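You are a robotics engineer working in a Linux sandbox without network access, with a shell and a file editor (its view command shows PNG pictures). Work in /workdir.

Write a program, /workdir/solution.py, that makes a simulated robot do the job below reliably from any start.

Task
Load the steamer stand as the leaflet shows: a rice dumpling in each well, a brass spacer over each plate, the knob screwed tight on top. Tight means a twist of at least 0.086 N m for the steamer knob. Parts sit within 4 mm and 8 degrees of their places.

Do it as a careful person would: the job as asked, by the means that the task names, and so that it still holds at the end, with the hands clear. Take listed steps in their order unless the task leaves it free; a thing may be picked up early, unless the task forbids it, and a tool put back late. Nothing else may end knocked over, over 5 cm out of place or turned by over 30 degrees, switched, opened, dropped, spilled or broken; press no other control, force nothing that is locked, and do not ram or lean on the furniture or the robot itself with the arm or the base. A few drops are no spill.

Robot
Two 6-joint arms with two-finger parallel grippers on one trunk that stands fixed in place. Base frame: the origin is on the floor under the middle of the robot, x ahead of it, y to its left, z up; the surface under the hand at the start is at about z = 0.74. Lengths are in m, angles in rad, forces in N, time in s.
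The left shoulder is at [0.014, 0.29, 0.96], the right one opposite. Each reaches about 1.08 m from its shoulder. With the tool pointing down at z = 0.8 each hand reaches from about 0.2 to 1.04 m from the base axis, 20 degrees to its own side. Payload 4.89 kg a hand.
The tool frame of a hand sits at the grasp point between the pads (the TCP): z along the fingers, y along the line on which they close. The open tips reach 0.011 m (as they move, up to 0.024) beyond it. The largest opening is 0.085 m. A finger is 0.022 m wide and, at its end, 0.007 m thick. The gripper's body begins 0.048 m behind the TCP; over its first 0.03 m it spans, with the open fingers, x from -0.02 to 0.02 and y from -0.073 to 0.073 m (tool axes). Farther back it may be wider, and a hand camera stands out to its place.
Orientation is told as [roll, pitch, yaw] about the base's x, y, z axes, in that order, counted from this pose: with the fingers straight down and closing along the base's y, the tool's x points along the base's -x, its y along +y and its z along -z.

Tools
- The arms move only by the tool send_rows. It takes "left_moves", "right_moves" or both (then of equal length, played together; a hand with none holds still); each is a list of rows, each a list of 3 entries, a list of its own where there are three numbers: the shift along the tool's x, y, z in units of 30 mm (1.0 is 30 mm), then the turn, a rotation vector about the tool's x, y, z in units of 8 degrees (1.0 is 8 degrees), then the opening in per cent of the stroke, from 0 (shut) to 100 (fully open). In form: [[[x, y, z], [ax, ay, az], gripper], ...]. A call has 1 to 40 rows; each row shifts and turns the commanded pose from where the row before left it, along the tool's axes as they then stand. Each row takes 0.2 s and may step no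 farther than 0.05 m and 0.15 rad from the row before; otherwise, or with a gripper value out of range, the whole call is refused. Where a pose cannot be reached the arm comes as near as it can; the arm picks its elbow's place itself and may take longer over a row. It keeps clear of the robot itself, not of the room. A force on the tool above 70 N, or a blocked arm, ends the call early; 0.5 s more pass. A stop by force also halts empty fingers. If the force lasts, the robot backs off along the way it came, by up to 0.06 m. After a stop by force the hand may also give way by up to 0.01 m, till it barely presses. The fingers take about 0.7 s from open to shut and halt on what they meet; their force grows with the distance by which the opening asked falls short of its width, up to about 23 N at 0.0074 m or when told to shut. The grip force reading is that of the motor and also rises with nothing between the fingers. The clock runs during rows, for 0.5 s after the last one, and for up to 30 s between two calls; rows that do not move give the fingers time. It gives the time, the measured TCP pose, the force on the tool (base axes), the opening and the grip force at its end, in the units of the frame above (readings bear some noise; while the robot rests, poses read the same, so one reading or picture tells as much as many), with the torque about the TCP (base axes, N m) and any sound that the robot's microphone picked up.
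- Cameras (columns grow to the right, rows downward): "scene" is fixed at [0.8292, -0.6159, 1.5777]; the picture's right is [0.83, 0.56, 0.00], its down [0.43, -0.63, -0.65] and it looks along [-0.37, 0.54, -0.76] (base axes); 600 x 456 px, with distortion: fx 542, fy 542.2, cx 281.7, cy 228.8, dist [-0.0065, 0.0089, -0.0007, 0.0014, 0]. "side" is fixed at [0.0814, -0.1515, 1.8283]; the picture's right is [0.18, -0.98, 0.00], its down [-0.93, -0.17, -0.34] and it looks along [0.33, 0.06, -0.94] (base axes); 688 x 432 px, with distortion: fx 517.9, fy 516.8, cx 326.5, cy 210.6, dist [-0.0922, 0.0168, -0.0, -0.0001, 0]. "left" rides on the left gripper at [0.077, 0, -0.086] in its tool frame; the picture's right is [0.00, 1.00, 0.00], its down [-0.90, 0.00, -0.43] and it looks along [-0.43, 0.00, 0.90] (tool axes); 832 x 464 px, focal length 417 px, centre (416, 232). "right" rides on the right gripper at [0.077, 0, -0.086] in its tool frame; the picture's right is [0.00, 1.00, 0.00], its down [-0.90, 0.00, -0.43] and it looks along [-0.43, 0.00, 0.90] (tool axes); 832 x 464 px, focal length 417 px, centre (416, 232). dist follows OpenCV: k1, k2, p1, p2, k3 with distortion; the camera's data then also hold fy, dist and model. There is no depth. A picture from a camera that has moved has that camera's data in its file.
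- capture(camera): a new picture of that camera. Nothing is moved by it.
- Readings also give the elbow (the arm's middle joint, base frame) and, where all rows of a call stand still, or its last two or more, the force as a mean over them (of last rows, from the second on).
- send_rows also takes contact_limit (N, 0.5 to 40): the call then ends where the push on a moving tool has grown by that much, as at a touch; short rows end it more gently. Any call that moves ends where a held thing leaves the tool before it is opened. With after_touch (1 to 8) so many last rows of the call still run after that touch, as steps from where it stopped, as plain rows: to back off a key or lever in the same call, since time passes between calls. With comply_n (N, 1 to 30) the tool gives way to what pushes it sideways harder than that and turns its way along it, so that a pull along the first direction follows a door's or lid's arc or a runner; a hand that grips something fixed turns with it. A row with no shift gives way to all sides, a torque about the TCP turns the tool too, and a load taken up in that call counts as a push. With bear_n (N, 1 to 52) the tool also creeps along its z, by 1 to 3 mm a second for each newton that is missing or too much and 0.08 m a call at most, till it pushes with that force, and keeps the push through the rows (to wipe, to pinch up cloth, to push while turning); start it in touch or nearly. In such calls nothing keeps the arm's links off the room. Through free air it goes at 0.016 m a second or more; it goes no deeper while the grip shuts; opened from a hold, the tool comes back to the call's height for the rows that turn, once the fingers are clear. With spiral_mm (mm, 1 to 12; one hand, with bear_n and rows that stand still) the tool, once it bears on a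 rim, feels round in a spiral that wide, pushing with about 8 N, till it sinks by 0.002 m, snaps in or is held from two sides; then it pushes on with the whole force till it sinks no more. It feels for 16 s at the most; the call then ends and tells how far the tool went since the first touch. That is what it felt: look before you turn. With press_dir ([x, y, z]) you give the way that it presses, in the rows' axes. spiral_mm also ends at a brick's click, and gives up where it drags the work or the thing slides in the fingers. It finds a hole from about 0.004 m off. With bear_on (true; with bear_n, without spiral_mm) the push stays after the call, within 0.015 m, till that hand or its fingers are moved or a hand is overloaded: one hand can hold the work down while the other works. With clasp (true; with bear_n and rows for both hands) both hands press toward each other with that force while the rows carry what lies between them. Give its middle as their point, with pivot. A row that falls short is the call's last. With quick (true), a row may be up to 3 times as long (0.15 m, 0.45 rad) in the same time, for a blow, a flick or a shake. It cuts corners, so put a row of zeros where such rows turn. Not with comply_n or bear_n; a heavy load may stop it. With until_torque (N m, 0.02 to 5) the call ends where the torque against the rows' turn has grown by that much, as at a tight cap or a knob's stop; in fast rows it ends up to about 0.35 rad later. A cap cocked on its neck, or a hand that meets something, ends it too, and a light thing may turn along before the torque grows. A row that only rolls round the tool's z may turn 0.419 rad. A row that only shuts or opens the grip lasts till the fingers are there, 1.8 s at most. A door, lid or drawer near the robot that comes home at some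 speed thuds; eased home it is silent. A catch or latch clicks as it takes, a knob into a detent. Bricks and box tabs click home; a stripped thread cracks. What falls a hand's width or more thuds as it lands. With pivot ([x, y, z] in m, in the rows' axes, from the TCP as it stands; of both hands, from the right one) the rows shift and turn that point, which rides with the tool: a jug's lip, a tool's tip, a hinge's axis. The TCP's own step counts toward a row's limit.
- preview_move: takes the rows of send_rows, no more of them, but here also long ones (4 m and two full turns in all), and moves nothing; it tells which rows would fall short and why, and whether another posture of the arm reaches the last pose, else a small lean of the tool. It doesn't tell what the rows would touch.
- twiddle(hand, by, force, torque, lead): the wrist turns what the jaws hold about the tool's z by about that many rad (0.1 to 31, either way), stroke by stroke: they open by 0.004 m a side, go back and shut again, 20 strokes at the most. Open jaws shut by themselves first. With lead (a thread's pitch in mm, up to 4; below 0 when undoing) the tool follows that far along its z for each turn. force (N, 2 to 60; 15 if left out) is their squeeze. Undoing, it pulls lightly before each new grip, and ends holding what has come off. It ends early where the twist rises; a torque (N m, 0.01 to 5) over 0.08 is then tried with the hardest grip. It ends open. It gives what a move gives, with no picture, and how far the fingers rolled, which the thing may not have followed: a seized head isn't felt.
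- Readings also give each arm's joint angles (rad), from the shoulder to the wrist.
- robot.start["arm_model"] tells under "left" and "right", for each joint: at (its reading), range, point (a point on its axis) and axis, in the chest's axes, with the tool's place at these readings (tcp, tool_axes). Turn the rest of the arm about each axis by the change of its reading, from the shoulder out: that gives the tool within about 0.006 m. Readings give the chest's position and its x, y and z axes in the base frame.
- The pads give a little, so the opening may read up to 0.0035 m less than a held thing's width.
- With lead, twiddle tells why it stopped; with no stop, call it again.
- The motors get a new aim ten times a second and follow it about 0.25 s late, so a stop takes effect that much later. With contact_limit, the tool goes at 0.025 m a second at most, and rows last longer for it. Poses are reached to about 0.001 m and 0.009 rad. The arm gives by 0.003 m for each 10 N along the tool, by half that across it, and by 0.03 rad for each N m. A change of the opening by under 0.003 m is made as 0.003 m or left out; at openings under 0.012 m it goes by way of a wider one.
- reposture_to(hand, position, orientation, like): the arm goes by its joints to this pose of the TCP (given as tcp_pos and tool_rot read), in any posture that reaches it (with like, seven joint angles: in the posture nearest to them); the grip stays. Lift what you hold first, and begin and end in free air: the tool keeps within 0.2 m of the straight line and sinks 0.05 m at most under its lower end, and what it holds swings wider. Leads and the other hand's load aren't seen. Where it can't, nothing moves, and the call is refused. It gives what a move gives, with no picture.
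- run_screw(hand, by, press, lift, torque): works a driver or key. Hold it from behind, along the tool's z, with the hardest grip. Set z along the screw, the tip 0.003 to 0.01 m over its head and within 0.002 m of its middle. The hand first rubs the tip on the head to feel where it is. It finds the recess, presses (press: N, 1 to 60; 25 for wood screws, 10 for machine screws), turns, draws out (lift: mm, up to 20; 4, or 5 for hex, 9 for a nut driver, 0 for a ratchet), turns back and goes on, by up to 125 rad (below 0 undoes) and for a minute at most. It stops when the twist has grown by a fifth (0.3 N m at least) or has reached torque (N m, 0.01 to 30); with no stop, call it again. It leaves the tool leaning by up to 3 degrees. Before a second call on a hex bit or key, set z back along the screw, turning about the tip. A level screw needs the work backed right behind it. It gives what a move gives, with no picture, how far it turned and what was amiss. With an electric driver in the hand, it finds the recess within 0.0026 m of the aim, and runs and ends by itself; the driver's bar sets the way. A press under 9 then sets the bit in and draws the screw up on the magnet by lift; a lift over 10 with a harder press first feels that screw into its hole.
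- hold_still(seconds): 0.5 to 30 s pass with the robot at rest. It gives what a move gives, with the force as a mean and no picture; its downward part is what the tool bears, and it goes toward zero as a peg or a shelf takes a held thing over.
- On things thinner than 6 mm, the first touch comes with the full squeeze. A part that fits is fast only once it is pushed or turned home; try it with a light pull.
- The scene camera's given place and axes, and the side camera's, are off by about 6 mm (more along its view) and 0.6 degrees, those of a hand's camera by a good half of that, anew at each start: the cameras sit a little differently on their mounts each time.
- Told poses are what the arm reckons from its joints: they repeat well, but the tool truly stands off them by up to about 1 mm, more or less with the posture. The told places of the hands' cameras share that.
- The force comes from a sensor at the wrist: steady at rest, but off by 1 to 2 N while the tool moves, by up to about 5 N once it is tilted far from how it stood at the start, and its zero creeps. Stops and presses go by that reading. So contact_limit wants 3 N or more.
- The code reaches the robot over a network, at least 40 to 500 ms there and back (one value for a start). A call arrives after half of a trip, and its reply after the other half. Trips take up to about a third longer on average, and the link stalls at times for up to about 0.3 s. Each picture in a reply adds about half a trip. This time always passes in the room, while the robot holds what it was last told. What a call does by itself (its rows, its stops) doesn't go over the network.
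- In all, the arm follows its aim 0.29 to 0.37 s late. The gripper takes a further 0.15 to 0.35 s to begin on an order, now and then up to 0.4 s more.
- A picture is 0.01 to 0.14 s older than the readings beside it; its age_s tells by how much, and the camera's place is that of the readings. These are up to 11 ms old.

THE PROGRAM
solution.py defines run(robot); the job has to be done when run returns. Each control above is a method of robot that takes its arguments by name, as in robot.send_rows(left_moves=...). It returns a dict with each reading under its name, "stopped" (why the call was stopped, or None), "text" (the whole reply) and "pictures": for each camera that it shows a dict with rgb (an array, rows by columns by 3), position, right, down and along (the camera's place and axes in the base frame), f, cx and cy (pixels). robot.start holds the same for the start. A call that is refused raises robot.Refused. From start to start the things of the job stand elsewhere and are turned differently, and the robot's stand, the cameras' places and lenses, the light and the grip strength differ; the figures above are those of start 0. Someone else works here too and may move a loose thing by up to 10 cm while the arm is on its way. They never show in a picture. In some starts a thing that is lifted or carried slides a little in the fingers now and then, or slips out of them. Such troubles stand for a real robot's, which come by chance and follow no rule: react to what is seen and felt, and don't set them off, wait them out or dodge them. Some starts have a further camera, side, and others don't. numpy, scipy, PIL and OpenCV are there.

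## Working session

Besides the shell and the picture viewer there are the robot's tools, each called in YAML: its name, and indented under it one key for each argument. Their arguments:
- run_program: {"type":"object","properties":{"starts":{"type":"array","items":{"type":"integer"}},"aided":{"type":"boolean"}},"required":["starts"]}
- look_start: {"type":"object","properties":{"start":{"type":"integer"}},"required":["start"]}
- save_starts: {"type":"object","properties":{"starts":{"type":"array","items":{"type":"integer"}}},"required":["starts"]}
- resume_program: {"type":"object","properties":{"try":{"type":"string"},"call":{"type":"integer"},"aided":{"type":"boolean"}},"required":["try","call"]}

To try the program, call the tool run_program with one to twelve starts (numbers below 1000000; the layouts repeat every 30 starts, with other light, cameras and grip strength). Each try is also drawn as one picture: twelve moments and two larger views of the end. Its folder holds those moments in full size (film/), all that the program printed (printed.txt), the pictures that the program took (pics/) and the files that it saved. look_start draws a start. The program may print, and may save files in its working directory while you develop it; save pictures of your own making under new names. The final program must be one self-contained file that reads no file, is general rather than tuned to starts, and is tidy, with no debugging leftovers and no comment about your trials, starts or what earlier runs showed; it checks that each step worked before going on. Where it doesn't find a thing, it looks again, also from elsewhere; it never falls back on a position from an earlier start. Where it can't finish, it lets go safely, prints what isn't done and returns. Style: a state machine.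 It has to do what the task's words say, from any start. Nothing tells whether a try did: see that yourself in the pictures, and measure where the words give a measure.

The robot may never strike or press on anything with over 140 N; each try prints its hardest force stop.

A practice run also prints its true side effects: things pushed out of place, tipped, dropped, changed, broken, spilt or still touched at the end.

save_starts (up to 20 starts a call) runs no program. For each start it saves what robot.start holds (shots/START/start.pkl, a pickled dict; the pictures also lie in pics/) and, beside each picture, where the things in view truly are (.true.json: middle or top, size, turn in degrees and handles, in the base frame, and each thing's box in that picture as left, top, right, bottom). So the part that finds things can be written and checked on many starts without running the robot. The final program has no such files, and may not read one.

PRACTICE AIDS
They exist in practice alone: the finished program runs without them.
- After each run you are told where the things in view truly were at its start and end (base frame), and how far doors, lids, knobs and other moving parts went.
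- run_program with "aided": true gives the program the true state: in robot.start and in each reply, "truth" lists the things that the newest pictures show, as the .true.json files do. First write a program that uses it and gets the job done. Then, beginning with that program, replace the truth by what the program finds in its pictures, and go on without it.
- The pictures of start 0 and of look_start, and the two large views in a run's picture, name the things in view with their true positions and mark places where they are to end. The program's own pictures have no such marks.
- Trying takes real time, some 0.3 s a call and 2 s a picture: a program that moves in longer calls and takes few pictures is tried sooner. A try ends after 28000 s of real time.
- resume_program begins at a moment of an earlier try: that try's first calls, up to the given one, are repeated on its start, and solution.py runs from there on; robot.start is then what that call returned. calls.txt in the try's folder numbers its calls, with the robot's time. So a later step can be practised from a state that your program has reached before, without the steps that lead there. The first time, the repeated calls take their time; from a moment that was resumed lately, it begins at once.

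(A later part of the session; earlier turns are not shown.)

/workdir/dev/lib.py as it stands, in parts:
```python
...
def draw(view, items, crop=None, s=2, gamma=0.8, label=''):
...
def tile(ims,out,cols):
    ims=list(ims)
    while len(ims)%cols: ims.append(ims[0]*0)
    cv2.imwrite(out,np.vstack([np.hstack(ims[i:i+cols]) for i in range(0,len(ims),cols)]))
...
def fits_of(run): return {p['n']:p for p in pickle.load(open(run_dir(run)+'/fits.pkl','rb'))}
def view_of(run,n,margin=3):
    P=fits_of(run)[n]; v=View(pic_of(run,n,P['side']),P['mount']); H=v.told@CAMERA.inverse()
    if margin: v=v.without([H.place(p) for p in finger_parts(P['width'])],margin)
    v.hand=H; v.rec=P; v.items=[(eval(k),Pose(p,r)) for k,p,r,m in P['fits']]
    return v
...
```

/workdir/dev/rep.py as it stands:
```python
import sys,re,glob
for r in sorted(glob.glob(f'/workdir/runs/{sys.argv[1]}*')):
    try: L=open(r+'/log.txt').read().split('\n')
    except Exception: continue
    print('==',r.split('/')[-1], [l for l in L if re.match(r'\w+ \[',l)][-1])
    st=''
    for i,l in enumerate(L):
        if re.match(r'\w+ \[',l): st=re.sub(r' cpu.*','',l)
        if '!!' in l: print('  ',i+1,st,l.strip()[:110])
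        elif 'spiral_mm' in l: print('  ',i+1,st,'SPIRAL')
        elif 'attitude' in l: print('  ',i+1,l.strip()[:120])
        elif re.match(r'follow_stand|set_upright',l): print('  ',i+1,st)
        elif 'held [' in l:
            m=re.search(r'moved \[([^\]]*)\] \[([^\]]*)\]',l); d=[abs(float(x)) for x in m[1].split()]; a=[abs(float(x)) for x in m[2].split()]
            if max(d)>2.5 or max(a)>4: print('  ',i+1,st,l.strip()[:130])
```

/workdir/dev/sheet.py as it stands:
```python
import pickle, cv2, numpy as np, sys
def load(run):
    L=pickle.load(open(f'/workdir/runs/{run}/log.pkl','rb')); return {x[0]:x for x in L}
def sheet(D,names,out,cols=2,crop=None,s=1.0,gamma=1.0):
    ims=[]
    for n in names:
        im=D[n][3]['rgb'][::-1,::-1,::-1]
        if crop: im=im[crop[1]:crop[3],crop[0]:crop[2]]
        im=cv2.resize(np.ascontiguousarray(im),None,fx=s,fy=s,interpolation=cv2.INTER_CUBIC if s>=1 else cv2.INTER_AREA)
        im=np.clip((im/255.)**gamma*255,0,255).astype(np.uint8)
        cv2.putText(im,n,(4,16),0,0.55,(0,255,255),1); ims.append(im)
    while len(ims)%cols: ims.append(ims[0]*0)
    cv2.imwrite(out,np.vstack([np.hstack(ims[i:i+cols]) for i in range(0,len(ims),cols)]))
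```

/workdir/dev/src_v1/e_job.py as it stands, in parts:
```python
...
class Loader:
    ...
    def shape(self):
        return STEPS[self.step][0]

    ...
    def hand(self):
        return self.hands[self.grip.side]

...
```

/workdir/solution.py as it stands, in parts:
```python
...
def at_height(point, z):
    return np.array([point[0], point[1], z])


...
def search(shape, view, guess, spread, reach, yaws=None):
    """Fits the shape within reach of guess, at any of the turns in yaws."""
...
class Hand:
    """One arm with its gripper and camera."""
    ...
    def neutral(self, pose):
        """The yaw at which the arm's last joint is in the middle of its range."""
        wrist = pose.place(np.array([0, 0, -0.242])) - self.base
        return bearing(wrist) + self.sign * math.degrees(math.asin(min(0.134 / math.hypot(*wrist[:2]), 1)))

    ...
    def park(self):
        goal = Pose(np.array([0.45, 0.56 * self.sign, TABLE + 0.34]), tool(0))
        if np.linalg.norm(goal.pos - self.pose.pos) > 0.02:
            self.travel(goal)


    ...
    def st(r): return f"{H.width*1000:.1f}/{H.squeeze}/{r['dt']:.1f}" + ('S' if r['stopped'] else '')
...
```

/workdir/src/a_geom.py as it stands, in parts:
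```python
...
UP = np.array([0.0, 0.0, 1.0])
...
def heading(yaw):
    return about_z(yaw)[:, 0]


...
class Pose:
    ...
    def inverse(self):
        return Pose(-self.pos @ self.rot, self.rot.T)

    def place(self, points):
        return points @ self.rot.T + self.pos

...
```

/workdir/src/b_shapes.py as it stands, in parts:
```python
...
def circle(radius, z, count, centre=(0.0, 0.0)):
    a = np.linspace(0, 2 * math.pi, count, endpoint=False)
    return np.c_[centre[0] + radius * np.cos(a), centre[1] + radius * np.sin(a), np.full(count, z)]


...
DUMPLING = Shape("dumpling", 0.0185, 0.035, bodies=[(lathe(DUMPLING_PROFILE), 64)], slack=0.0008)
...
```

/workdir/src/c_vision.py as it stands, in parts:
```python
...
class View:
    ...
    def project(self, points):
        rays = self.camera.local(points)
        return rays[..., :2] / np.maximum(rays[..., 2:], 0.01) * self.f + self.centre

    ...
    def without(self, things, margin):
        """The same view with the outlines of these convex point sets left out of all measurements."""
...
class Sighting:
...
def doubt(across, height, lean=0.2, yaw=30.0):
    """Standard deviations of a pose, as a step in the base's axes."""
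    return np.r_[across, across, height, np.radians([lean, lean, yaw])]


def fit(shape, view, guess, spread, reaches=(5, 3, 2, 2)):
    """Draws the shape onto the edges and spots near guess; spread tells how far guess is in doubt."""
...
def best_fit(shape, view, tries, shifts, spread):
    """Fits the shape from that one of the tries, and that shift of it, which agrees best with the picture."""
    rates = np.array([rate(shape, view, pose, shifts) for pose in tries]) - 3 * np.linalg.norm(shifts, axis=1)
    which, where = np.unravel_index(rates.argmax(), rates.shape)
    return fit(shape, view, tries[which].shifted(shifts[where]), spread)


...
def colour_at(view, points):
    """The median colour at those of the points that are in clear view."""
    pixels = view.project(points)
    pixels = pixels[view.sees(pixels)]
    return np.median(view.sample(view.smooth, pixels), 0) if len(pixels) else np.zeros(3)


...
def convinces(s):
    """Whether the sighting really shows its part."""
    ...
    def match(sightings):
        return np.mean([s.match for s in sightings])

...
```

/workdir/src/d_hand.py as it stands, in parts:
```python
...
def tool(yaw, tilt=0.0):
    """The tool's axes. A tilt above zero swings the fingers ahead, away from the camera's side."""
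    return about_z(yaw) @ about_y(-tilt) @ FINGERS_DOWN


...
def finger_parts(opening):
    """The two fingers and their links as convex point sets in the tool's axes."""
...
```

```bash
cd /workdir; cat > /tmp/t1.py <<'E'
exec(open('/workdir/dev/lib.py').read())
ims=[]
for run in sorted(os.path.basename(r) for r in glob.glob('/workdir/runs/014*')):
    F=fits_of(run)
    for n,P in F.items():
        if P['state'] and re.match(r'(aim|set_dumpling) dump',P['state']) if (re:=__import__('re')) else 0:
            v=view_of(run,n,0)
            low='tier 1' in P['state']
            tilt=13 if low else 0
            g=Pose(UP*0.0295-(0.0045 if low else 0)*heading(0),tool(0,tilt))
            held=g.inverse()@Pose(np.zeros(3))
            guess=v.hand@held
            line=np.arange(-12,13)*0.0007
            shifts=np.dstack(np.meshgrid(line,0.0,line)).reshape(-1,3)@v.hand.rot.T
            vv=v.without([v.hand.place(p) for p in finger_parts(P['width'])],3)
            s=best_fit(DUMPLING,vv,[guess],shifts,doubt(0.002,0.002,3))
            col=colour_at(s.view,s.pose.place(circle(0.66*s.shape.radius,0.65*s.shape.height,16)))
            print(run,n,P['state'],f"w={P['width']*1000:.1f} m={s.match:.2f} sh={s.shown:.2f}",(s.pose.pos-guess.pos)*1000,convinces(s),col)
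            if len(ims)<12 and n%3==0: ims.append(draw(vv,[(DUMPLING,s.pose)],(*v.project(guess.place(UP*.015)),240,240),1.3,label=f'{run} {n} {s.match:.2f}'))
tile(ims,'/workdir/view/a.png',4)
E
python3 /tmp/t1.py
```

```text
014_start0 74 aim dumpling of tier 1 w=32.7 m=0.97 sh=0.59 [ 2.92  0.72 -3.49] False [49.47 50.18 43.31]
014_start0 76 set_dumpling dumpling of tier 1 w=32.7 m=0.87 sh=0.59 [ 2.34  0.9  -3.14] False [43.38 43.41 37.49]
014_start0 102 aim dumpling of tier 1 w=33.3 m=0.90 sh=0.61 [-1.16  0.94 -2.87] True [77.65 79.25 70.31]
014_start0 104 set_dumpling dumpling of tier 1 w=33.3 m=0.92 sh=0.61 [-1.27  2.11 -3.17] True [71.63 71.69 63.78]
014_start0 129 aim dumpling of tier 1 w=32.7 m=0.87 sh=0.59 [-0.98 -1.99 -2.29] False [66.67 65.03 55.56]
014_start0 131 set_dumpling dumpling of tier 1 w=32.7 m=0.73 sh=0.58 [1.13 4.04 1.05] False [52.35 50.87 45.53]
014_start0 225 aim dumpling of tier 2 w=32.4 m=0.81 sh=0.56 [ 1.36  0.35 -0.01] False [79.62 78.55 67.59]
014_start0 227 set_dumpling dumpling of tier 2 w=32.4 m=0.92 sh=0.58 [ 1.43  0.89 -0.15] False [62.67 62.79 52.77]
014_start0 288 aim dumpling of tier 2 w=32.7 m=0.79 sh=0.59 [ 1.17 -0.   -1.08] False [61.16 62.62 54.34]
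014_start0 290 set_dumpling dumpling of tier 2 w=32.7 m=0.82 sh=0.61 [ 1.62  1.84 -4.04] True [60.08 59.87 53.24]
014_start0 325 aim dumpling of tier 2 w=32.7 m=0.86 sh=0.58 [-0.56  0.31 -1.26] False [90.65 89.65 77.87]
014_start0 327 set_dumpling dumpling of tier 2 w=32.7 m=0.89 sh=0.59 [-0.72  2.13 -3.39] False [54.67 54.64 48.68]
014_start0 414 aim dumpling of tier 3 w=32.1 m=0.76 sh=0.58 [ 1.1  -0.16 -1.58] False [66.1  67.18 58.35]
014_start0 416 set_dumpling dumpling of tier 3 w=32.1 m=0.84 sh=0.58 [ 1.11  0.51 -1.93] False [57.53 57.55 49.67]
014_start0 452 aim dumpling of tier 3 w=32.4 m=0.87 sh=0.59 [ 0.97  0.7  -2.13] False [93.46 89.32 77.77]
014_start0 454 set_dumpling dumpling of tier 3 w=32.4 m=0.97 sh=0.59 [ 0.68  0.88 -2.24] False [75.97 73.57 63.28]
014_start0 488 aim dumpling of tier 3 w=31.5 m=0.66 sh=0.59 [-0.04  1.85 -4.51] False [58.38 58.22 50.21]
014_start0 490 set_dumpling dumpling of tier 3 w=31.5 m=0.76 sh=0.59 [-0.1   2.48 -3.93] False [57.69 58.17 50.2 ]
014_start23 76 aim dumpling of tier 1 w=32.9 m=0.90 sh=0.61 [ 1.94  1.34 -2.72] True [57.71 62.4  61.33]
014_start23 78 set_dumpling dumpling of tier 1 w=32.9 m=0.97 sh=0.59 [ 2.08  1.25 -2.71] False [62.26 66.82 65.87]
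014_start23 151 aim dumpling of tier 1 w=32.4 m=0.89 sh=0.59 [-1.03  1.39 -0.7 ] False [81.8  86.22 83.48]
014_start23 153 set_dumpling dumpling of tier 1 w=32.4 m=0.82 sh=0.59 [-0.81  1.46 -1.  ] False [87.27 91.86 88.73]
014_start23 196 aim dumpling of tier 1 w=31.9 m=0.89 sh=0.58 [ 0.54 -1.8  -0.92] False [63.18 65.69 63.48]
014_start23 198 set_dumpling dumpling of tier 1 w=31.9 m=0.95 sh=0.58 [ 0.41 -2.75 -1.65] False [55.34 57.75 55.79]
014_start23 267 aim dumpling of tier 2 w=31.9 m=0.78 sh=0.58 [ 2.07  1.36 -1.9 ] False [88.13 89.95 85.23]
014_start23 269 set_dumpling dumpling of tier 2 w=31.9 m=0.71 sh=0.55 [0.35 0.56 0.85] False [61.71 64.47 61.85]
014_start23 312 aim dumpling of tier 2 w=31.9 m=0.81 sh=0.56 [ 0.13  0.15 -2.83] False [68.68 72.1  69.36]
014_start23 314 set_dumpling dumpling of tier 2 w=31.9 m=0.84 sh=0.58 [ 0.41  1.31 -4.36] False [67.26 70.98 68.22]
014_start23 339 aim dumpling of tier 2 w=32.4 m=0.72 sh=0.56 [0.8  0.4  0.54] False [94.71 98.7  95.87]
014_start23 341 set_dumpling dumpling of tier 2 w=32.4 m=0.78 sh=0.58 [ 0.9  -0.43 -2.96] False [89.71 93.28 90.37]
014_start23 431 aim dumpling of tier 3 w=31.9 m=0.81 sh=0.56 [ 3.31  1.04 -1.77] False [66.45 70.82 68.6 ]
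014_start23 433 set_dumpling dumpling of tier 3 w=31.9 m=0.81 sh=0.56 [ 2.28  0.9  -1.12] False [71.58 76.15 74.04]
014_start23 467 aim dumpling of tier 3 w=32.4 m=0.44 sh=0.56 [-1.3  -1.53  0.14] False [84.67 89.26 87.24]
014_start23 469 set_dumpling dumpling of tier 3 w=32.4 m=0.87 sh=0.61 [ 2.72  3.45 -4.79] True [68.45 73.   70.65]
014_start5 76 aim dumpling of tier 1 w=32.8 m=0.95 sh=0.59 [ 1.84  0.92 -2.44] False [63.18 67.53 66.25]
014_start5 78 set_dumpling dumpling of tier 1 w=32.8 m=1.00 sh=0.61 [ 2.03  0.75 -2.5 ] True [59.16 63.14 62.46]
014_start5 104 aim dumpling of tier 1 w=32.8 m=0.74 sh=0.59 [-0.14  1.35 -1.25] False [114.08 115.99 112.44]
014_start5 106 set_dumpling dumpling of tier 1 w=33.1 m=0.92 sh=0.61 [-1.17  2.07 -2.1 ] True [105.53 107.75 104.26]
014_start5 131 aim dumpling of tier 1 w=33.1 m=0.71 sh=0.59 [ 0.87 -1.57 -0.5 ] False [131.54 129.98 122.14]
014_start5 133 set_dumpling dumpling of tier 1 w=33.1 m=0.90 sh=0.61 [-0.97 -3.85 -1.87] True [97.96 99.15 94.28]
014_start5 202 aim dumpling of tier 2 w=32.8 m=0.84 sh=0.58 [ 1.    0.23 -1.09] False [149.04 150.55 145.49]
014_start5 204 set_dumpling dumpling of tier 2 w=32.8 m=0.95 sh=0.59 [ 1.45 -1.38  0.37] False [100.83 102.42  97.96]
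014_start5 229 aim dumpling of tier 2 w=33.1 m=0.81 sh=0.58 [-0.17  0.25 -1.4 ] False [72.67 75.75 72.94]
014_start5 231 set_dumpling dumpling of tier 2 w=33.1 m=0.89 sh=0.59 [ 0.83  0.54 -2.12] False [79.37 81.57 78.03]
014_start5 256 aim dumpling of tier 2 w=33.1 m=0.89 sh=0.58 [ 1.22 -0.1  -0.15] False [125.69 127.08 121.74]
014_start5 258 set_dumpling dumpling of tier 2 w=33.1 m=1.00 sh=0.58 [ 0.47 -0.58 -0.14] False [112.16 113.05 109.1 ]
014_start5 327 aim dumpling of tier 3 w=32.8 m=0.86 sh=0.58 [ 1.22  1.54 -1.4 ] False [ 99.77 104.93 101.43]
014_start5 329 set_dumpling dumpling of tier 3 w=32.8 m=0.84 sh=0.58 [ 1.31  0.25 -1.8 ] False [104.34 107.56 101.15]
014_start5 354 aim dumpling of tier 3 w=32.8 m=0.76 sh=0.59 [ 0.43 -0.16 -4.01] False [107.56 110.53 105.75]
014_start5 356 set_dumpling dumpling of tier 3 w=32.8 m=0.71 sh=0.59 [-0.69  0.38 -3.99] False [107.23 107.89 102.57]
```

View /workdir/view/a.png

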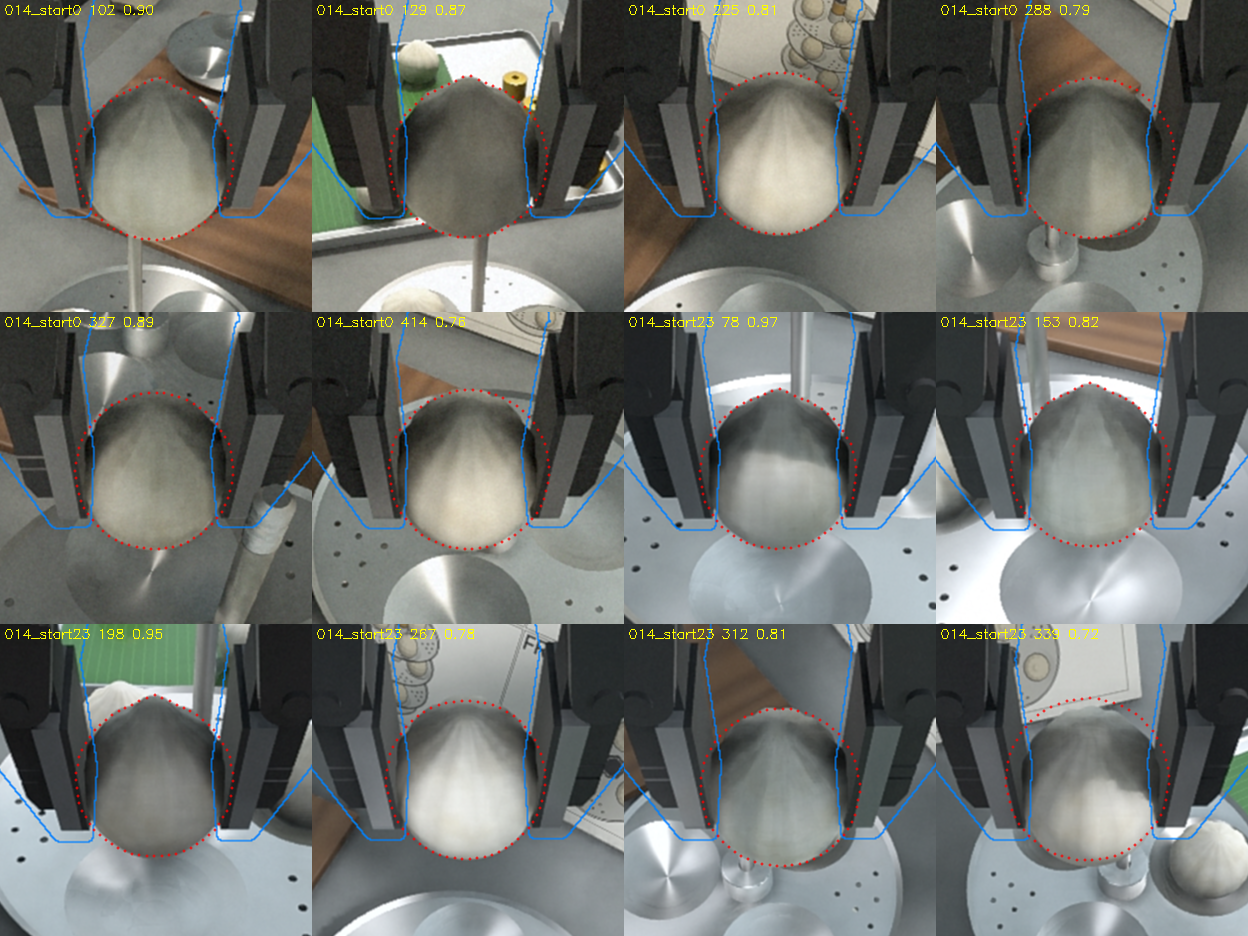

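```bash
cd /workdir; cat > /tmp/t2.py <<'E'
exec(open('/workdir/dev/lib.py').read())
import re
M=[]
for run in sorted(os.path.basename(r) for r in glob.glob('/workdir/runs/014*')):
    F=fits_of(run)
    for n,P in F.items():
        if P['side']=='right' and P['state'] and re.match(r'(check|pick|find_part) ',P['state']):
            v=view_of(run,n,0)
            g=Pose(UP*0.0295,tool(0,0))
            guess=v.hand@g.inverse()
            line=np.arange(-8,9)*0.0007
            shifts=np.dstack(np.meshgrid(line,0.0,line)).reshape(-1,3)@v.hand.rot.T
            vv=v.without([v.hand.place(p) for p in finger_parts(0.035)],3)
            s=best_fit(DUMPLING,vv,[guess],shifts,doubt(0.002,0.002,3))
            M.append(s.match)
print(len(M),np.percentile(M,[10,50,75,90,97,100]))
E
python3 /tmp/t2.py; python3 dev/rep.py 014 | cut -c1-170
```

```text
216 [0.22 0.49 0.61 0.67 0.73 0.8 ]
== 014_start0 give_up [spacer of tier 3] t=1652.5 call=670 cpu=640
   265 thread [spacer of tier 1] t=241.9 call=154 SPIRAL
   291 carry [plate of tier 2] t=282.6 call=172 !! Trouble stopped in row 5 (left hand): the held thing left the tool; the commanded pose is now the measured 
   321 aim [plate of tier 2] t=314.2 call=189 held [21.6 -0.1 36.6] moved [-0.3 -0.  -3.3] [-0.9 -0.9 -1.5] err=[-0.2  0.   1.6] tilt=2 dyaw=-1.4
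   355 attitude m=0.88 lean=2 az=158 at [ 487.9 -297.   758.8] err=[-1.2  0.1  2.3] tilt=0
   411 attitude m=0.88 lean=0 az=90 at [ 555.8 -320.   758.6] err=[-1.2  0.   2.1] tilt=0
   426 pick [dumpling of tier 2] t=432.7 call=249 !! Trouble the fingers do not hold the part
   451 attitude m=0.90 lean=2 az=-168 at [ 474.7 -134.1  758.7] err=[-1.4 -0.2  2.2] tilt=0
   507 attitude m=0.87 lean=2 az=-107 at [ 391.8 -126.1  758.5] err=[-1.3 -0.2  2. ] tilt=0
   564 attitude m=0.95 lean=1 az=76 at [ 317.7 -126.1  753.7] err=[-1.3 -0.1  0.7] tilt=0
   655 attitude m=0.89 lean=1 az=103 at [ 419.  -297.3  758.7] err=[-1.  -0.2  2.2] tilt=0
   711 attitude m=0.87 lean=1 az=-178 at [ 579.9 -257.1  758.5] err=[-1.3 -0.1  2. ] tilt=0
   769 attitude m=0.80 lean=1 az=125 at [ 556.5 -319.8  758.5] err=[-1.5 -0.8  2. ] tilt=0
   830 inspect [spacer of tier 3] t=936.3 call=503 !! Trouble the right hand fell short of its pose
   852 inspect [spacer of tier 3] t=975.3 call=516 !! Trouble the right hand fell short of its pose
   874 inspect [spacer of tier 3] t=1013.2 call=529 !! Trouble the right hand fell short of its pose
   909 inspect [spacer of tier 3] t=1063.1 call=544 !! Trouble the part cannot be seen from the side
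   956 find_part [spacer of tier 3] t=1082.3 call=558 !! Trouble the right hand fell short of its pose
   1003 find_part [spacer of tier 3] t=1173.7 call=574 !! Trouble the right hand fell short of its pose
   1050 find_part [spacer of tier 3] t=1257.2 call=590 !! Trouble the right hand fell short of its pose
   1097 find_part [spacer of tier 3] t=1339.5 call=606 !! Trouble the right hand fell short of its pose
   1131 inspect [spacer of tier 3] t=1460.6 call=630 !! Trouble the right hand fell short of its pose
   1178 find_part [spacer of tier 3] t=1484.6 call=639 !! Trouble the right hand fell short of its pose
   1225 find_part [spacer of tier 3] t=1569.1 call=655 !! Trouble the right hand fell short of its pose
== 014_start13 give_up [dumpling of tier 1] t=107.5 call=71 cpu=10
   83 find_part [dumpling of tier 1] t=76.7 call=49 !! Trouble the right hand fell short of its pose
   88 find_part [dumpling of tier 1] t=87.5 call=52 !! Trouble the right hand fell short of its pose
   93 find_part [dumpling of tier 1] t=89.7 call=54 !! Trouble the right hand fell short of its pose
   98 find_part [dumpling of tier 1] t=91.8 call=56 !! Trouble the right hand fell short of its pose
   103 find_part [dumpling of tier 1] t=93.8 call=58 !! Trouble the right hand fell short of its pose
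   108 find_part [dumpling of tier 1] t=95.9 call=60 !! Trouble the right hand fell short of its pose
   113 find_part [dumpling of tier 1] t=98.0 call=62 !! Trouble the right hand fell short of its pose
   118 find_part [dumpling of tier 1] t=100.1 call=64 !! Trouble the right hand fell short of its pose
   123 find_part [dumpling of tier 1] t=102.2 call=66 !! Trouble the right hand fell short of its pose
   128 find_part [dumpling of tier 1] t=104.3 call=68 !! Trouble the right hand fell short of its pose
   133 find_part [dumpling of tier 1] t=106.4 call=70 !! Trouble the right hand fell short of its pose
== 014_start23 give_up [dumpling of tier 3] t=1228.2 call=616 cpu=346
   49 aim [plate of tier 1] t=43.9 call=30 held [18.7 -0.  35. ] moved [-0.1 -0.  -0.8] [ 0.2 -0.1 -6. ] err=[ 1.1 -0.2 -0. ] tilt=0 dyaw=-0.2
   163 aim [dumpling of tier 1] t=154.7 call=103 !! Trouble the fingers do not hold the part
   182 attitude m=0.72 lean=2 az=134 at [527.7 -31.9 769.9] err=[-1.4 -0.7  2.4] tilt=1
   183 set_upright [dumpling of tier 1] t=185.7 call=116
   274 pick [dumpling of tier 1] t=279.0 call=166 !! Trouble the fingers do not hold the part
   482 carry [dumpling of tier 2] t=486.8 call=291 !! Trouble stopped in row 3 (right hand): the held thing left the tool; the commanded pose is now the measured
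   620 thread [spacer of tier 2] t=601.2 call=364 SPIRAL
   657 follow_stand [plate of tier 3] t=648.5 call=387
   710 attitude m=0.91 lean=4 az=-128 at [ 548.  -220.5  759.6] err=[-1.2 -0.7  3.1] tilt=0
   766 attitude m=0.72 lean=1 az=150 at [ 407.2 -172.1  759.2] err=[-1.8 -0.1  2.7] tilt=0
   822 attitude m=0.81 lean=2 az=-89 at [ 469.7 -133.7  759.4] err=[-2.3 -0.9  2.9] tilt=0
   840 aim [dumpling of tier 3] t=861.5 call=502 !! Trouble the fingers do not hold the part
   865 attitude m=0.22 lean=118 az=143 at [ 303.3 -120.   762.8] err=[-153.9 -102.6  -11.3] tilt=1
   866 inspect [dumpling of tier 3] t=876.8 call=508 !! Trouble the part is not where it was
   883 attitude m=0.21 lean=43 az=92 at [ 301.9 -119.2  762.6] err=[-152.2 -101.2   -6.1] tilt=1
   884 inspect [dumpling of tier 3] t=910.7 call=520 !! Trouble the part is not where it was
   901 attitude m=0.27 lean=132 az=20 at [ 223.2 -173.5  757.3] err=[-227.6 -157.3  -17.7] tilt=1
   902 inspect [dumpling of tier 3] t=945.6 call=532 !! Trouble the part is not where it was
   919 attitude m=0.24 lean=47 az=123 at [ 303.2 -120.7  762.4] err=[-152.5 -103.    -6.5] tilt=1
   920 inspect [dumpling of tier 3] t=981.2 call=544 !! Trouble the part is not where it was
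   937 attitude m=0.20 lean=152 az=-51 at [220.3 -58.6 761. ] err=[-232.4  -45.2  -15. ] tilt=1
   938 inspect [dumpling of tier 3] t=1015.0 call=556 !! Trouble the part is not where it was
   965 inspect [dumpling of tier 3] t=1075.5 call=572 !! Trouble the part cannot be seen from the side
   982 attitude m=0.30 lean=145 az=0 at [ 221.9 -170.6  759.4] err=[-229.5 -155.6  -16.3] tilt=1
   983 inspect [dumpling of tier 3] t=1089.7 call=579 !! Trouble the part is not where it was
   1008 inspect [dumpling of tier 3] t=1150.2 call=595 !! Trouble the part cannot be seen from the side
   1034 inspect [dumpling of tier 3] t=1187.5 call=604 !! Trouble the part cannot be seen from the side
   1058 inspect [dumpling of tier 3] t=1228.2 call=615 !! Trouble the part cannot be seen from the side
== 014_start5 give_up [dumpling of tier 3] t=795.2 call=481 cpu=132
   640 plan [dumpling of tier 3] t=574.7 call=367 !! Trouble no grasp is within reach
   650 plan [dumpling of tier 3] t=579.1 call=370 !! Trouble no grasp is within reach
   660 plan [dumpling of tier 3] t=583.6 call=373 !! Trouble no grasp is within reach
   690 pick [dumpling of tier 3] t=602.0 call=384 !! Trouble the part is not where it was
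   720 pick [dumpling of tier 3] t=627.8 call=397 !! Trouble the part is not where it was
   750 pick [dumpling of tier 3] t=653.5 call=410 !! Trouble the part is not where it was
   780 pick [dumpling of tier 3] t=677.2 call=423 !! Trouble the part is not where it was
   805 pick [dumpling of tier 3] t=697.9 call=434 !! Trouble the part is not where it was
   835 pick [dumpling of tier 3] t=721.2 call=447 !! Trouble the part is not where it was
   875 pick [dumpling of tier 3] t=758.5 call=464 !! Trouble the part is not where it was
   910 pick [dumpling of tier 3] t=788.5 call=479 !! Trouble the part is not where it was
```

```bash
cd /workdir; cat > dev/p24.py <<'E'

def run(robot):
    import re
    H = Hand(robot, 'right'); L = Hand(robot, 'left'); L.park()
    f = open('log.txt', 'w'); print(H.base, file=f)
    for b in (-20, 0, 20, 45, 70):
        for z in (0.772, 0.87, 0.965, 1.1):
            out = f'b={b} z={z}:'
            for tw in (-150, -90, 0, 90, 150):
                P = []
                for r in np.arange(0.42, 0.17, -0.01):
                    p = at_height(H.base + r * heading(b), z)
                    P.append(Pose(p, tool(H.neutral(Pose(p, tool(0))) + tw)))
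                n0 = len(H.rows(P[:1], 0.07))
                rows = H.rows(P, 0.07)
                t = robot.preview_move(right_moves=rows[:40])['text']
                m = re.search(r'[Rr]ows? (\d+)', t)
                if 'fall short' in t and m:
                    k = int(m[1]) - n0
                    out += f" {tw}:{0.42 - 0.01 * (k - 1):.2f}{'B' if 'body' in t or 'itself' in t else ''}"
                else: out += f' {tw}:ok{len(rows)}'
                if b == 0 and tw == 0: print(t[:300], file=f)
            print(out, file=f, flush=True)
E
cat src/[a-d]*.py dev/p24.py > solution.py
cat > /tmp/t3.py <<'E'
import json,glob,numpy as np,pickle
for s in range(30):
    try: st=pickle.load(open(f'/workdir/shots/{s}/start.pkl','rb'))
    except Exception as e: print(s,e); continue
    b=np.array(st['arm_model']['right']['point'][0])
    T={}
    for f in glob.glob(f'/workdir/shots/{s}/pics/*.true.json'):
        j=json.load(open(f)); j=j if isinstance(j,list) else j.get('things',j)
        for t in j: T[(t['name'],tuple(np.round(t['centre'],3)))]=t
    o=f'{s} base={b[:2].round(3)}'
    for nm in ('dumpling','spacer','knob'):
        d=[np.hypot(*(np.array(t['centre'])-b)[:2]) for t in T.values() if nm in t['name']]
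        if d: o+=f' {nm} {min(d):.2f}-{max(d):.2f}'
    print(o)
E
python3 /tmp/t3.py
```

```text
0 base=[ 0.06 -0.42] dumpling 0.38-0.57 spacer 0.33-0.39
1 base=[ 0.06 -0.42] dumpling 0.34-0.56 spacer 0.36-0.44
2 base=[ 0.06 -0.42] dumpling 0.31-0.52 spacer 0.28-0.32
3 base=[ 0.06 -0.42] dumpling 0.44-0.66 spacer 0.40-0.45
4 base=[ 0.06 -0.42] dumpling 0.36-0.57 spacer 0.32-0.42
5 base=[ 0.06 -0.42] dumpling 0.30-0.57 spacer 0.32-0.42
6 base=[ 0.06 -0.42] dumpling 0.33-0.54 spacer 0.31-0.40
7 base=[ 0.06 -0.42] dumpling 0.36-0.59 spacer 0.32-0.41
8 base=[ 0.06 -0.42] dumpling 0.38-0.60 spacer 0.37-0.48
9 base=[ 0.06 -0.42] dumpling 0.34-0.54 spacer 0.34-0.40
10 base=[ 0.06 -0.42] dumpling 0.38-0.56 spacer 0.35-0.43
11 base=[ 0.06 -0.42] dumpling 0.33-0.59 spacer 0.29-0.40
12 base=[ 0.06 -0.42] dumpling 0.43-0.63 spacer 0.40-0.44
13 base=[ 0.06 -0.42] dumpling 0.73-0.91 spacer 0.67-0.71
14 base=[ 0.06 -0.42] dumpling 0.40-0.59 spacer 0.36-0.43
15 base=[ 0.06 -0.42] dumpling 0.33-0.53 spacer 0.31-0.38
16 base=[ 0.06 -0.42] dumpling 0.47-0.67 spacer 0.42-0.51
17 base=[ 0.06 -0.42] dumpling 0.38-0.61 spacer 0.38-0.47
18 base=[ 0.06 -0.42] dumpling 0.42-0.63 spacer 0.37-0.43
19 base=[ 0.06 -0.42] dumpling 0.47-0.69 spacer 0.46-0.53
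20 base=[ 0.06 -0.42] dumpling 0.35-0.54 spacer 0.32-0.39
21 base=[ 0.06 -0.42] dumpling 0.36-0.57 spacer 0.32-0.40
22 base=[ 0.06 -0.42] dumpling 0.34-0.55 spacer 0.32-0.35
23 base=[ 0.06 -0.42] dumpling 0.37-0.58 spacer 0.33-0.41
24 base=[ 0.06 -0.42] dumpling 0.42-0.64 spacer 0.37-0.43
25 base=[ 0.06 -0.42] dumpling 0.38-0.58 spacer 0.36-0.40
26 base=[ 0.06 -0.42] dumpling 0.35-0.55 spacer 0.32-0.42
27 base=[ 0.06 -0.42] dumpling 0.33-0.55 spacer 0.34-0.39
28 base=[ 0.06 -0.42] dumpling 0.36-0.55 spacer 0.32-0.40
29 base=[ 0.06 -0.42] dumpling 0.37-0.57 spacer 0.26-0.34
```

run_program:
  starts: [5]
  aided: true

```text
start 5: the program ran to its end; ended at 15 s after 101 calls; force stops 0; side effects: none; picture: runs/024_start5/film.png
truly, at the start (base frame, m): steamer stand middle [0.478, 0.042, 0.819], turned -170.0 degrees; steamer plate middle [0.32, 0.422, 0.762], turned -96.0 degrees; rice dumpling middle [0.36, -0.109, 0.761], turned -22.0 degrees; rice dumpling middle [0.37, -0.175, 0.761], turned 127.0 degrees; rice dumpling middle [0.321, -0.272, 0.761], turned -65.0 degrees; brass spacer middle [0.294, -0.075, 0.753], turned -147.0 degrees; steamer plate middle [0.303, 0.253, 0.762], turned -76.0 degrees; rice dumpling middle [0.439, -0.103, 0.761], turned 90.0 degrees; rice dumpling middle [0.439, -0.175, 0.761], turned 127.0 degrees; rice dumpling middle [0.439, -0.247, 0.761], turned 164.0 degrees; brass spacer middle [0.292, -0.145, 0.753], turned 90.0 degrees; steamer plate middle [0.473, 0.321, 0.762], turned -56.0 degrees; rice dumpling middle [0.514, -0.074, 0.761], turned -50.0 degrees; rice dumpling middle [0.501, -0.163, 0.761], turned 17.0 degrees; rice dumpling middle [0.508, -0.265, 0.761], turned -127.0 degrees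; brass spacer middle [0.292, -0.199, 0.753], turned 90.0 degrees
truly, at the end (base frame, m): steamer stand middle [0.478, 0.042, 0.819], turned -170.0 degrees; steamer plate middle [0.32, 0.422, 0.762], turned -96.0 degrees; rice dumpling middle [0.36, -0.109, 0.761], turned -22.0 degrees; rice dumpling middle [0.37, -0.175, 0.761], turned 127.0 degrees; rice dumpling middle [0.321, -0.272, 0.761], turned -65.0 degrees; brass spacer middle [0.294, -0.075, 0.753], turned -147.0 degrees; steamer plate middle [0.303, 0.253, 0.762], turned -76.0 degrees; rice dumpling middle [0.439, -0.103, 0.761], turned 90.0 degrees; rice dumpling middle [0.439, -0.175, 0.761], turned 127.0 degrees; rice dumpling middle [0.439, -0.247, 0.761], turned 164.0 degrees; brass spacer middle [0.292, -0.145, 0.753], turned 90.0 degrees; steamer plate middle [0.473, 0.321, 0.762], turned -56.0 degrees; rice dumpling middle [0.514, -0.074, 0.761], turned -50.0 degrees; rice dumpling middle [0.501, -0.163, 0.761], turned 17.0 degrees; rice dumpling middle [0.508, -0.265, 0.761], turned -127.0 degrees; brass spacer middle [0.292, -0.199, 0.753], turned 90.0 degrees
```

```bash
cd /workdir; cat runs/024_start5/log.txt
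```

```text
[ 0.06 -0.42  0.  ]
b=-20 z=0.772: -150:0.27B -90:0.27B 0:0.27B 90:0.27B 150:0.27B
b=-20 z=0.87: -150:0.20B -90:0.21B 0:0.23B 90:0.21B 150:0.20B
b=-20 z=0.965: -150:0.20B -90:0.20B 0:0.20B 90:0.20B 150:0.20B
b=-20 z=1.1: -150:0.19B -90:0.19B 0:0.19B 90:0.19B 150:0.19B
right hand would fall short: row 22, 23, 24, 25, 26, 27, 28, 29, 30 (row 22: the arm would meet the robot's body; short by 0.013 m and 0.035 rad; no clear posture reaches the last pose from here; it does with the tool turned by [-0.349, 0.384, 0.0] rad about the base axes)
b=0 z=0.772: -150:0.27B -90:0.27B 0:0.27B 90:0.27B 150:0.27B
right hand would fall short: row 24, 25, 26, 27, 28 (row 24: the arm would meet the robot's body; short by 0.007 m and 0.017 rad; no clear posture reaches the last pose from here; it does with the tool turned by [-0.349, 0.384, 0.0] rad about the base axes)
b=0 z=0.87: -150:0.20B -90:0.21B 0:0.23B 90:0.21B 150:0.20B
right hand would fall short: row 26, 27, 28 (row 26: the arm would meet the robot's body; short by 0.011 m and 0.052 rad; no clear posture reaches the last pose from here; it does with the tool turned by [-0.175, 0.192, 0.0] rad about the base axes)
b=0 z=0.965: -150:0.21B -90:0.21B 0:0.21B 90:0.21B 150:0.21B
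right hand would fall short: row 26, 27 (row 26: the arm would meet the robot's body; short by 0.011 m and 0.052 rad; no clear posture reaches the last pose from here; it does with the tool turned by [-0.175, 0.192, 0.0] rad about the base axes)
b=0 z=1.1: -150:0.20B -90:0.20B 0:0.20B 90:0.20B 150:0.20B
b=20 z=0.772: -150:0.27B -90:0.27B 0:0.27B 90:0.27B 150:0.27B
b=20 z=0.87: -150:0.20B -90:0.21B 0:0.23B 90:0.21B 150:0.20B
b=20 z=0.965: -150:ok36 -90:0.20B 0:ok29 90:0.20B 150:ok36
b=20 z=1.1: -150:ok36 -90:ok31 0:ok29 90:ok31 150:ok36
b=45 z=0.772: -150:0.27B -90:0.27B 0:0.27B 90:0.27B 150:0.27B
b=45 z=0.87: -150:0.20B -90:0.21B 0:0.23B 90:0.21B 150:0.20B
b=45 z=0.965: -150:ok34 -90:0.20B 0:ok31 90:0.20B 150:ok38
b=45 z=1.1: -150:ok34 -90:ok31 0:ok31 90:ok33 150:ok38
b=70 z=0.772: -150:0.43B -90:0.42B 0:0.43B 90:0.42B 150:0.39B
b=70 z=0.87: -150:0.20B -90:0.21B 0:0.23B 90:0.21B 150:0.20B
b=70 z=0.965: -150:ok34 -90:0.20B 0:ok34 90:0.20B 150:ok40
b=70 z=1.1: -150:ok34 -90:ok34 0:ok34 90:ok35 150:ok40
```

```bash
cd /workdir; for s in 0 5 23; do echo == $s; grep -E "detect (dumpling|spacer|knob)" runs/014_start$s/log.txt | head -45 | cut -c7-200 | awk 'NR<=6 || NR%3==1' | head -16; done; sed -n 632,640p runs/014_start5/log.txt | cut -c1-200
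```

```text
== 0
detect dumpling 1.00@0.512,-0.229 1.00@0.421,-0.211 1.00@0.556,-0.154 0.98@0.489,-0.299 0.98@0.419,-0.299 0.95@0.581,-0.258 0.92@0.558,-0.322 0.83@0.475,-0.134 0.80@0.391,-0.127 0.70@0.224,-0.18
detect spacer 0.93@0.317,-0.125 0.90@0.340,-0.250 0.87@0.334,-0.209
detect knob 0.71@0.282,-0.184
detect dumpling 1.00@0.513,-0.229 1.00@0.556,-0.154 0.94@0.489,-0.299 0.92@0.557,-0.322 0.91@0.475,-0.135 0.89@0.392,-0.126 0.89@0.419,-0.299 0.77@0.583,-0.259
detect spacer 0.90@0.317,-0.125 0.88@0.334,-0.209
detect knob 0.69@0.282,-0.184
detect dumpling 1.00@0.556,-0.154 0.95@0.489,-0.299 0.92@0.392,-0.126 0.92@0.583,-0.259 0.91@0.475,-0.135 0.88@0.419,-0.299 0.86@0.558,-0.322
detect dumpling 0.94@0.489,-0.300 0.91@0.392,-0.127 0.88@0.419,-0.299 0.84@0.475,-0.135 0.84@0.583,-0.260 0.80@0.558,-0.323 0.56@0.313,-0.121
detect dumpling 0.95@0.392,-0.125 0.91@0.489,-0.299 0.89@0.475,-0.134 0.89@0.557,-0.322 0.89@0.583,-0.259 0.86@0.419,-0.298 0.58@0.313,-0.119
detect dumpling 0.91@0.419,-0.299 0.91@0.557,-0.322 0.88@0.584,-0.260 0.86@0.475,-0.135 0.84@0.392,-0.126 0.72@0.343,0.167 0.53@0.580,-0.122 0.52@0.234,-0.172
detect dumpling 0.92@0.490,0.028 0.70@0.467,-0.111 0.62@0.650,-0.038 0.62@0.655,0.082 0.62@0.380,0.142 0.54@0.399,0.145
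detect knob 0.75@0.281,-0.184
detect knob 0.59@0.281,-0.184
detect knob 0.69@0.282,-0.184
detect knob 0.61@0.282,-0.183
detect knob 0.63@0.283,-0.184
== 5
detect dumpling 1.00@0.440,-0.176 1.00@0.440,-0.249 1.00@0.440,-0.104 1.00@0.502,-0.164 1.00@0.370,-0.176 0.98@0.515,-0.075 0.95@0.361,-0.110 0.81@0.510,-0.267 0.62@0.319,-0.277
detect spacer 0.93@0.294,-0.074 0.88@0.292,-0.200 0.87@0.292,-0.146
detect knob 0.78@0.233,-0.205 0.57@0.295,-0.146
detect dumpling 1.00@0.502,-0.165 1.00@0.440,-0.104 1.00@0.440,-0.177 1.00@0.515,-0.075 1.00@0.440,-0.249 0.95@0.361,-0.110 0.80@0.510,-0.267 0.62@0.229,-0.203 0.58@0.319,-0.278
detect spacer 1.00@0.294,-0.075 0.87@0.292,-0.147 0.78@0.292,-0.201
detect knob 0.82@0.233,-0.205 0.58@0.294,-0.147
detect dumpling 1.00@0.440,-0.176 1.00@0.440,-0.249 1.00@0.502,-0.164 0.97@0.516,-0.075 0.94@0.361,-0.110 0.81@0.510,-0.267 0.58@0.231,-0.203 0.55@0.319,-0.277
detect dumpling 1.00@0.439,-0.176 1.00@0.501,-0.164 1.00@0.510,-0.267 0.98@0.515,-0.075 0.97@0.360,-0.110 0.69@0.321,-0.274 0.55@0.228,-0.202
detect dumpling 1.00@0.439,-0.176 1.00@0.502,-0.164 1.00@0.510,-0.267 0.95@0.360,-0.110 0.92@0.515,-0.075 0.61@0.319,-0.277
detect dumpling 1.00@0.502,-0.164 0.97@0.360,-0.110 0.95@0.515,-0.075 0.88@0.509,-0.267 0.62@0.319,-0.278
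detect dumpling 0.98@0.516,-0.075 0.94@0.361,-0.110 0.88@0.510,-0.267 0.62@0.319,-0.278
detect dumpling 0.98@0.516,-0.075 0.94@0.510,-0.267 0.64@0.321,-0.274
detect dumpling 0.97@0.510,-0.267 0.94@0.516,-0.074 0.58@0.319,-0.277 0.56@0.228,-0.202
detect dumpling 0.92@0.515,-0.075 0.58@0.319,-0.278
detect dumpling 0.61@0.319,-0.277
detect dumpling 0.56@0.319,-0.278
== 23
detect dumpling 1.00@0.549,-0.221 1.00@0.480,-0.222 1.00@0.515,-0.287 1.00@0.410,-0.222 1.00@0.572,-0.152 0.97@0.471,-0.133 0.95@0.411,-0.295 0.94@0.307,-0.137 0.91@0.576,-0.322
detect spacer 0.93@0.315,-0.213 0.87@0.357,-0.136 0.85@0.355,-0.207
detect knob 0.85@0.338,-0.329
detect dumpling 1.00@0.515,-0.287 1.00@0.480,-0.222 1.00@0.549,-0.221 1.00@0.572,-0.152 0.97@0.411,-0.295 0.95@0.471,-0.134 0.94@0.307,-0.137 0.89@0.576,-0.323
detect spacer 0.88@0.314,-0.213 0.87@0.355,-0.207 0.82@0.357,-0.136
detect knob 0.84@0.337,-0.330
detect dumpling 0.97@0.455,-0.013 0.84@0.306,-0.138 0.83@0.529,-0.031 0.70@0.470,-0.134 0.67@0.770,-0.031 0.66@0.797,0.035 0.55@0.708,0.144 0.53@0.682,-0.027
detect spacer 0.90@0.355,-0.207 0.90@0.315,-0.213 0.87@0.357,-0.136
detect spacer 0.92@0.355,-0.207 0.87@0.315,-0.213 0.82@0.357,-0.136
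detect dumpling 1.00@0.551,-0.221 1.00@0.572,-0.152 1.00@0.411,-0.296 0.97@0.471,-0.134 0.95@0.307,-0.137 0.91@0.407,-0.172 0.88@0.576,-0.323
detect dumpling 1.00@0.551,-0.221 1.00@0.411,-0.296 0.97@0.471,-0.134 0.94@0.306,-0.137 0.89@0.407,-0.172 0.86@0.576,-0.323
detect dumpling 1.00@0.551,-0.221 1.00@0.411,-0.295 0.95@0.471,-0.134 0.94@0.307,-0.137 0.88@0.408,-0.171 0.84@0.576,-0.322 0.56@0.226,-0.060
detect dumpling 1.00@0.551,-0.221 0.95@0.471,-0.134 0.95@0.307,-0.137 0.94@0.407,-0.171 0.88@0.576,-0.323
detect dumpling 0.97@0.537,0.007 0.58@0.664,-0.008 0.58@0.477,-0.116 0.58@0.745,-0.032
detect knob 0.87@0.338,-0.330
detect knob 0.87@0.337,-0.330 0.55@0.358,-0.139
      wells {0: array([ 0.1, -0.8,  0.3]), 2: array([-0.3, -0.1,  0. ])} last 2 53
find_part [dumpling of tier 3] t=572.0 call=365 cpu=45
    #366 t=574.7 r [ 393.1 -175.1 1050.4] w=85.0 g=0.0 Fz=-1.7 
    #367 look right yaw=-0
      detect dumpling 0.61@0.319,-0.277
      detect spacer 0.87@0.292,-0.200
      detect knob 0.84@0.233,-0.205
plan [dumpling of tier 3] t=574.7 call=367 cpu=47
  !! Trouble no grasp is within reach
```

```bash
cd /workdir; cat > /tmp/t4.py <<'E'
exec(open('/workdir/dev/lib.py').read())
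v=view_of('014_start5',367)
a=draw(v,v.items,(416,232,832,464),1.0)
p=v.project(np.array([0.321,-0.272,0.76]))
b=draw(v,[],(*p,104,116),4); c=draw(v,v.items+[(DUMPLING,Pose(np.array([0.3218,-0.2728,0.744])))],(*p,104,116),4)
cv2.imwrite('/workdir/view/a.png',np.vstack([a,np.hstack([b,c])]))
for sh in (0,):
    s=fit(DUMPLING,v,Pose(np.array([0.3218,-0.2728,0.744])),doubt(0.002,0.0005)); print(s.match,s.pose.pos*1000)
E
python3 /tmp/t4.py
```

```text
0.625 [ 320.84 -273.74  744.  ]
```

View /workdir/view/a.png

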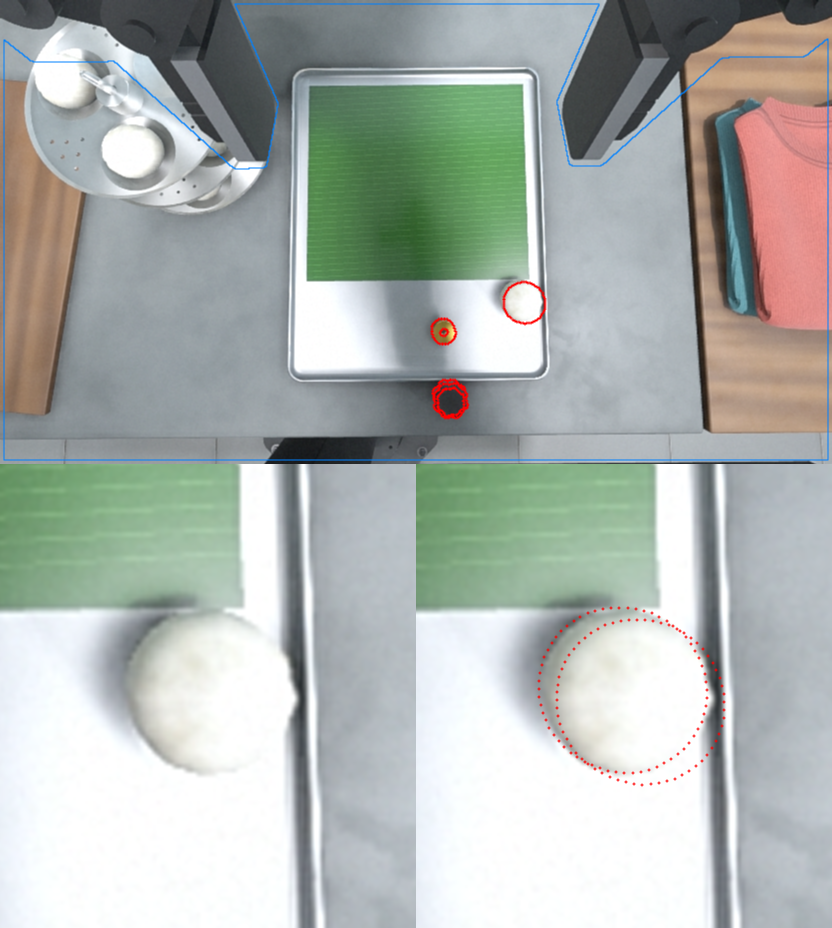

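```bash
cd /workdir; sed -n '645,662p;836,856p' runs/014_start23/log.txt | cut -c1-220
```

```text
    #383 t=641.1 l [367.7 370.8 834.8] w=22.3 g=30.7 Fz=-1.7 
    #384 t=646.1 l [462.7  -3.4 964.7] w=22.3 g=30.5 Fz=-1.6 
aim [plate of tier 3] t=646.1 call=384 cpu=88
    #385 look left yaw=-3
      fit plate m=0.57 sh=1.00 sp=6 p=[469.6  -3.5 925.7] lean=0.4 err=[1.5 0.6 0.7] tilt=1 dyaw=-0.1 OK
      held [18.6  0.1 34.5] moved [0.3 0.1 0.1] [-0.  -0.2  1.4] err=[1.5 0.6 0.7] tilt=1 dyaw=-0.1
      fit plate m=0.91 sh=0.21 sp=4 p=[496.1  -2.4 798.3] lean=0.3 err=[1.2 0.5 0.3] tilt=0 dyaw=-0.2 OK
    #386 t=648.5 l [466.8 -17.8 964.1] w=22.3 g=30.6 Fz=-1.7 
    #387 look left yaw=27
      fit plate m=0.51 sh=1.00 sp=7 p=[472.4 -15.1 925.4] lean=0.2 err=[ 0.4 -0.2  0.4] tilt=0 dyaw=0.0 OK
      held [19.2 -0.4 33.7] moved [-0.6 -0.9  0.3] [-0.5  0.4 -0. ] err=[ 0.6 -0.1  0.4] tilt=0 dyaw=0.0
      fit plate m=0.70 sh=0.23 sp=2 p=[496.   -1.9 798.4] lean=0.1 err=[1.  1.1 0.4] tilt=0 dyaw=-0.9 no
follow_stand [plate of tier 3] t=648.5 call=387 cpu=89
seek_stack [plate of tier 3] t=648.5 call=387 cpu=89
    #388 t=652.7 l [ 447.8  559.8 1077.1] w=22.3 g=31.2 Fz=-1.6 
    #389 t=656.3 r [ 498.3   -3.9 1046.7] w=85.2 g=0.0 Fz=0.2 
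    #390 look right yaw=-0
      detect plate 0.81@0.493,-0.004
carry [dumpling of tier 3] t=854.3 call=500 cpu=132
    #501 t=856.2 r [ 470.3 -148.3  820.9] w=31.9 g=1.8 Fz=0.1 
    #502 t=861.5 r [525.6 -32.  954.6] w=31.9 g=0.5 Fz=0.9 
aim [dumpling of tier 3] t=861.5 call=502 cpu=132
  !! Trouble the fingers do not hold the part
recover [dumpling of tier 3] t=861.5 call=502 cpu=132
    #503 t=863.1 r [525.6 -32.  954.6] w=47.5 g=0.0 Fz=1.3 
    #504 t=864.0 r [525.8 -32.2 961.2] w=47.5 g=0.0 Fz=1.1 
find_part [dumpling of tier 3] t=864.0 call=504 cpu=132
strays [dumpling of tier 3] t=864.0 call=504 cpu=132
    #505 t=865.3 r [509.3  -9.9 977.4] w=85.2 g=0.0 Fz=0.4 
    #506 look right yaw=-23
      fit plate m=0.92 sh=1.00 sp=16 p=[493.6  -3.5 844.5] lean=0.7 err=[-1.3 -0.6  0.5] tilt=0 dyaw=0.2 OK
      top [493.7  -3.6 844.4] yaw=77.2 err=[-1.3 -0.7  0.4] tilt=0 dyaw=0.2
      detect dumpling 0.91@0.454,-0.017 0.70@0.504,0.037 0.69@0.525,-0.024
      fallen dumpling 0.80@0.621,-0.007 0.78@0.503,0.034 0.75@0.454,-0.016 0.67@0.523,-0.023
    #507 t=876.8 r [ 433.9 -221.9 1050.7] w=85.2 g=0.0 Fz=0.7 
    #508 look right yaw=0
      detect dumpling 0.53@0.304,-0.119
      detect spacer 0.90@0.357,-0.137
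      detect knob 0.87@0.338,-0.330 0.57@0.358,-0.139
```

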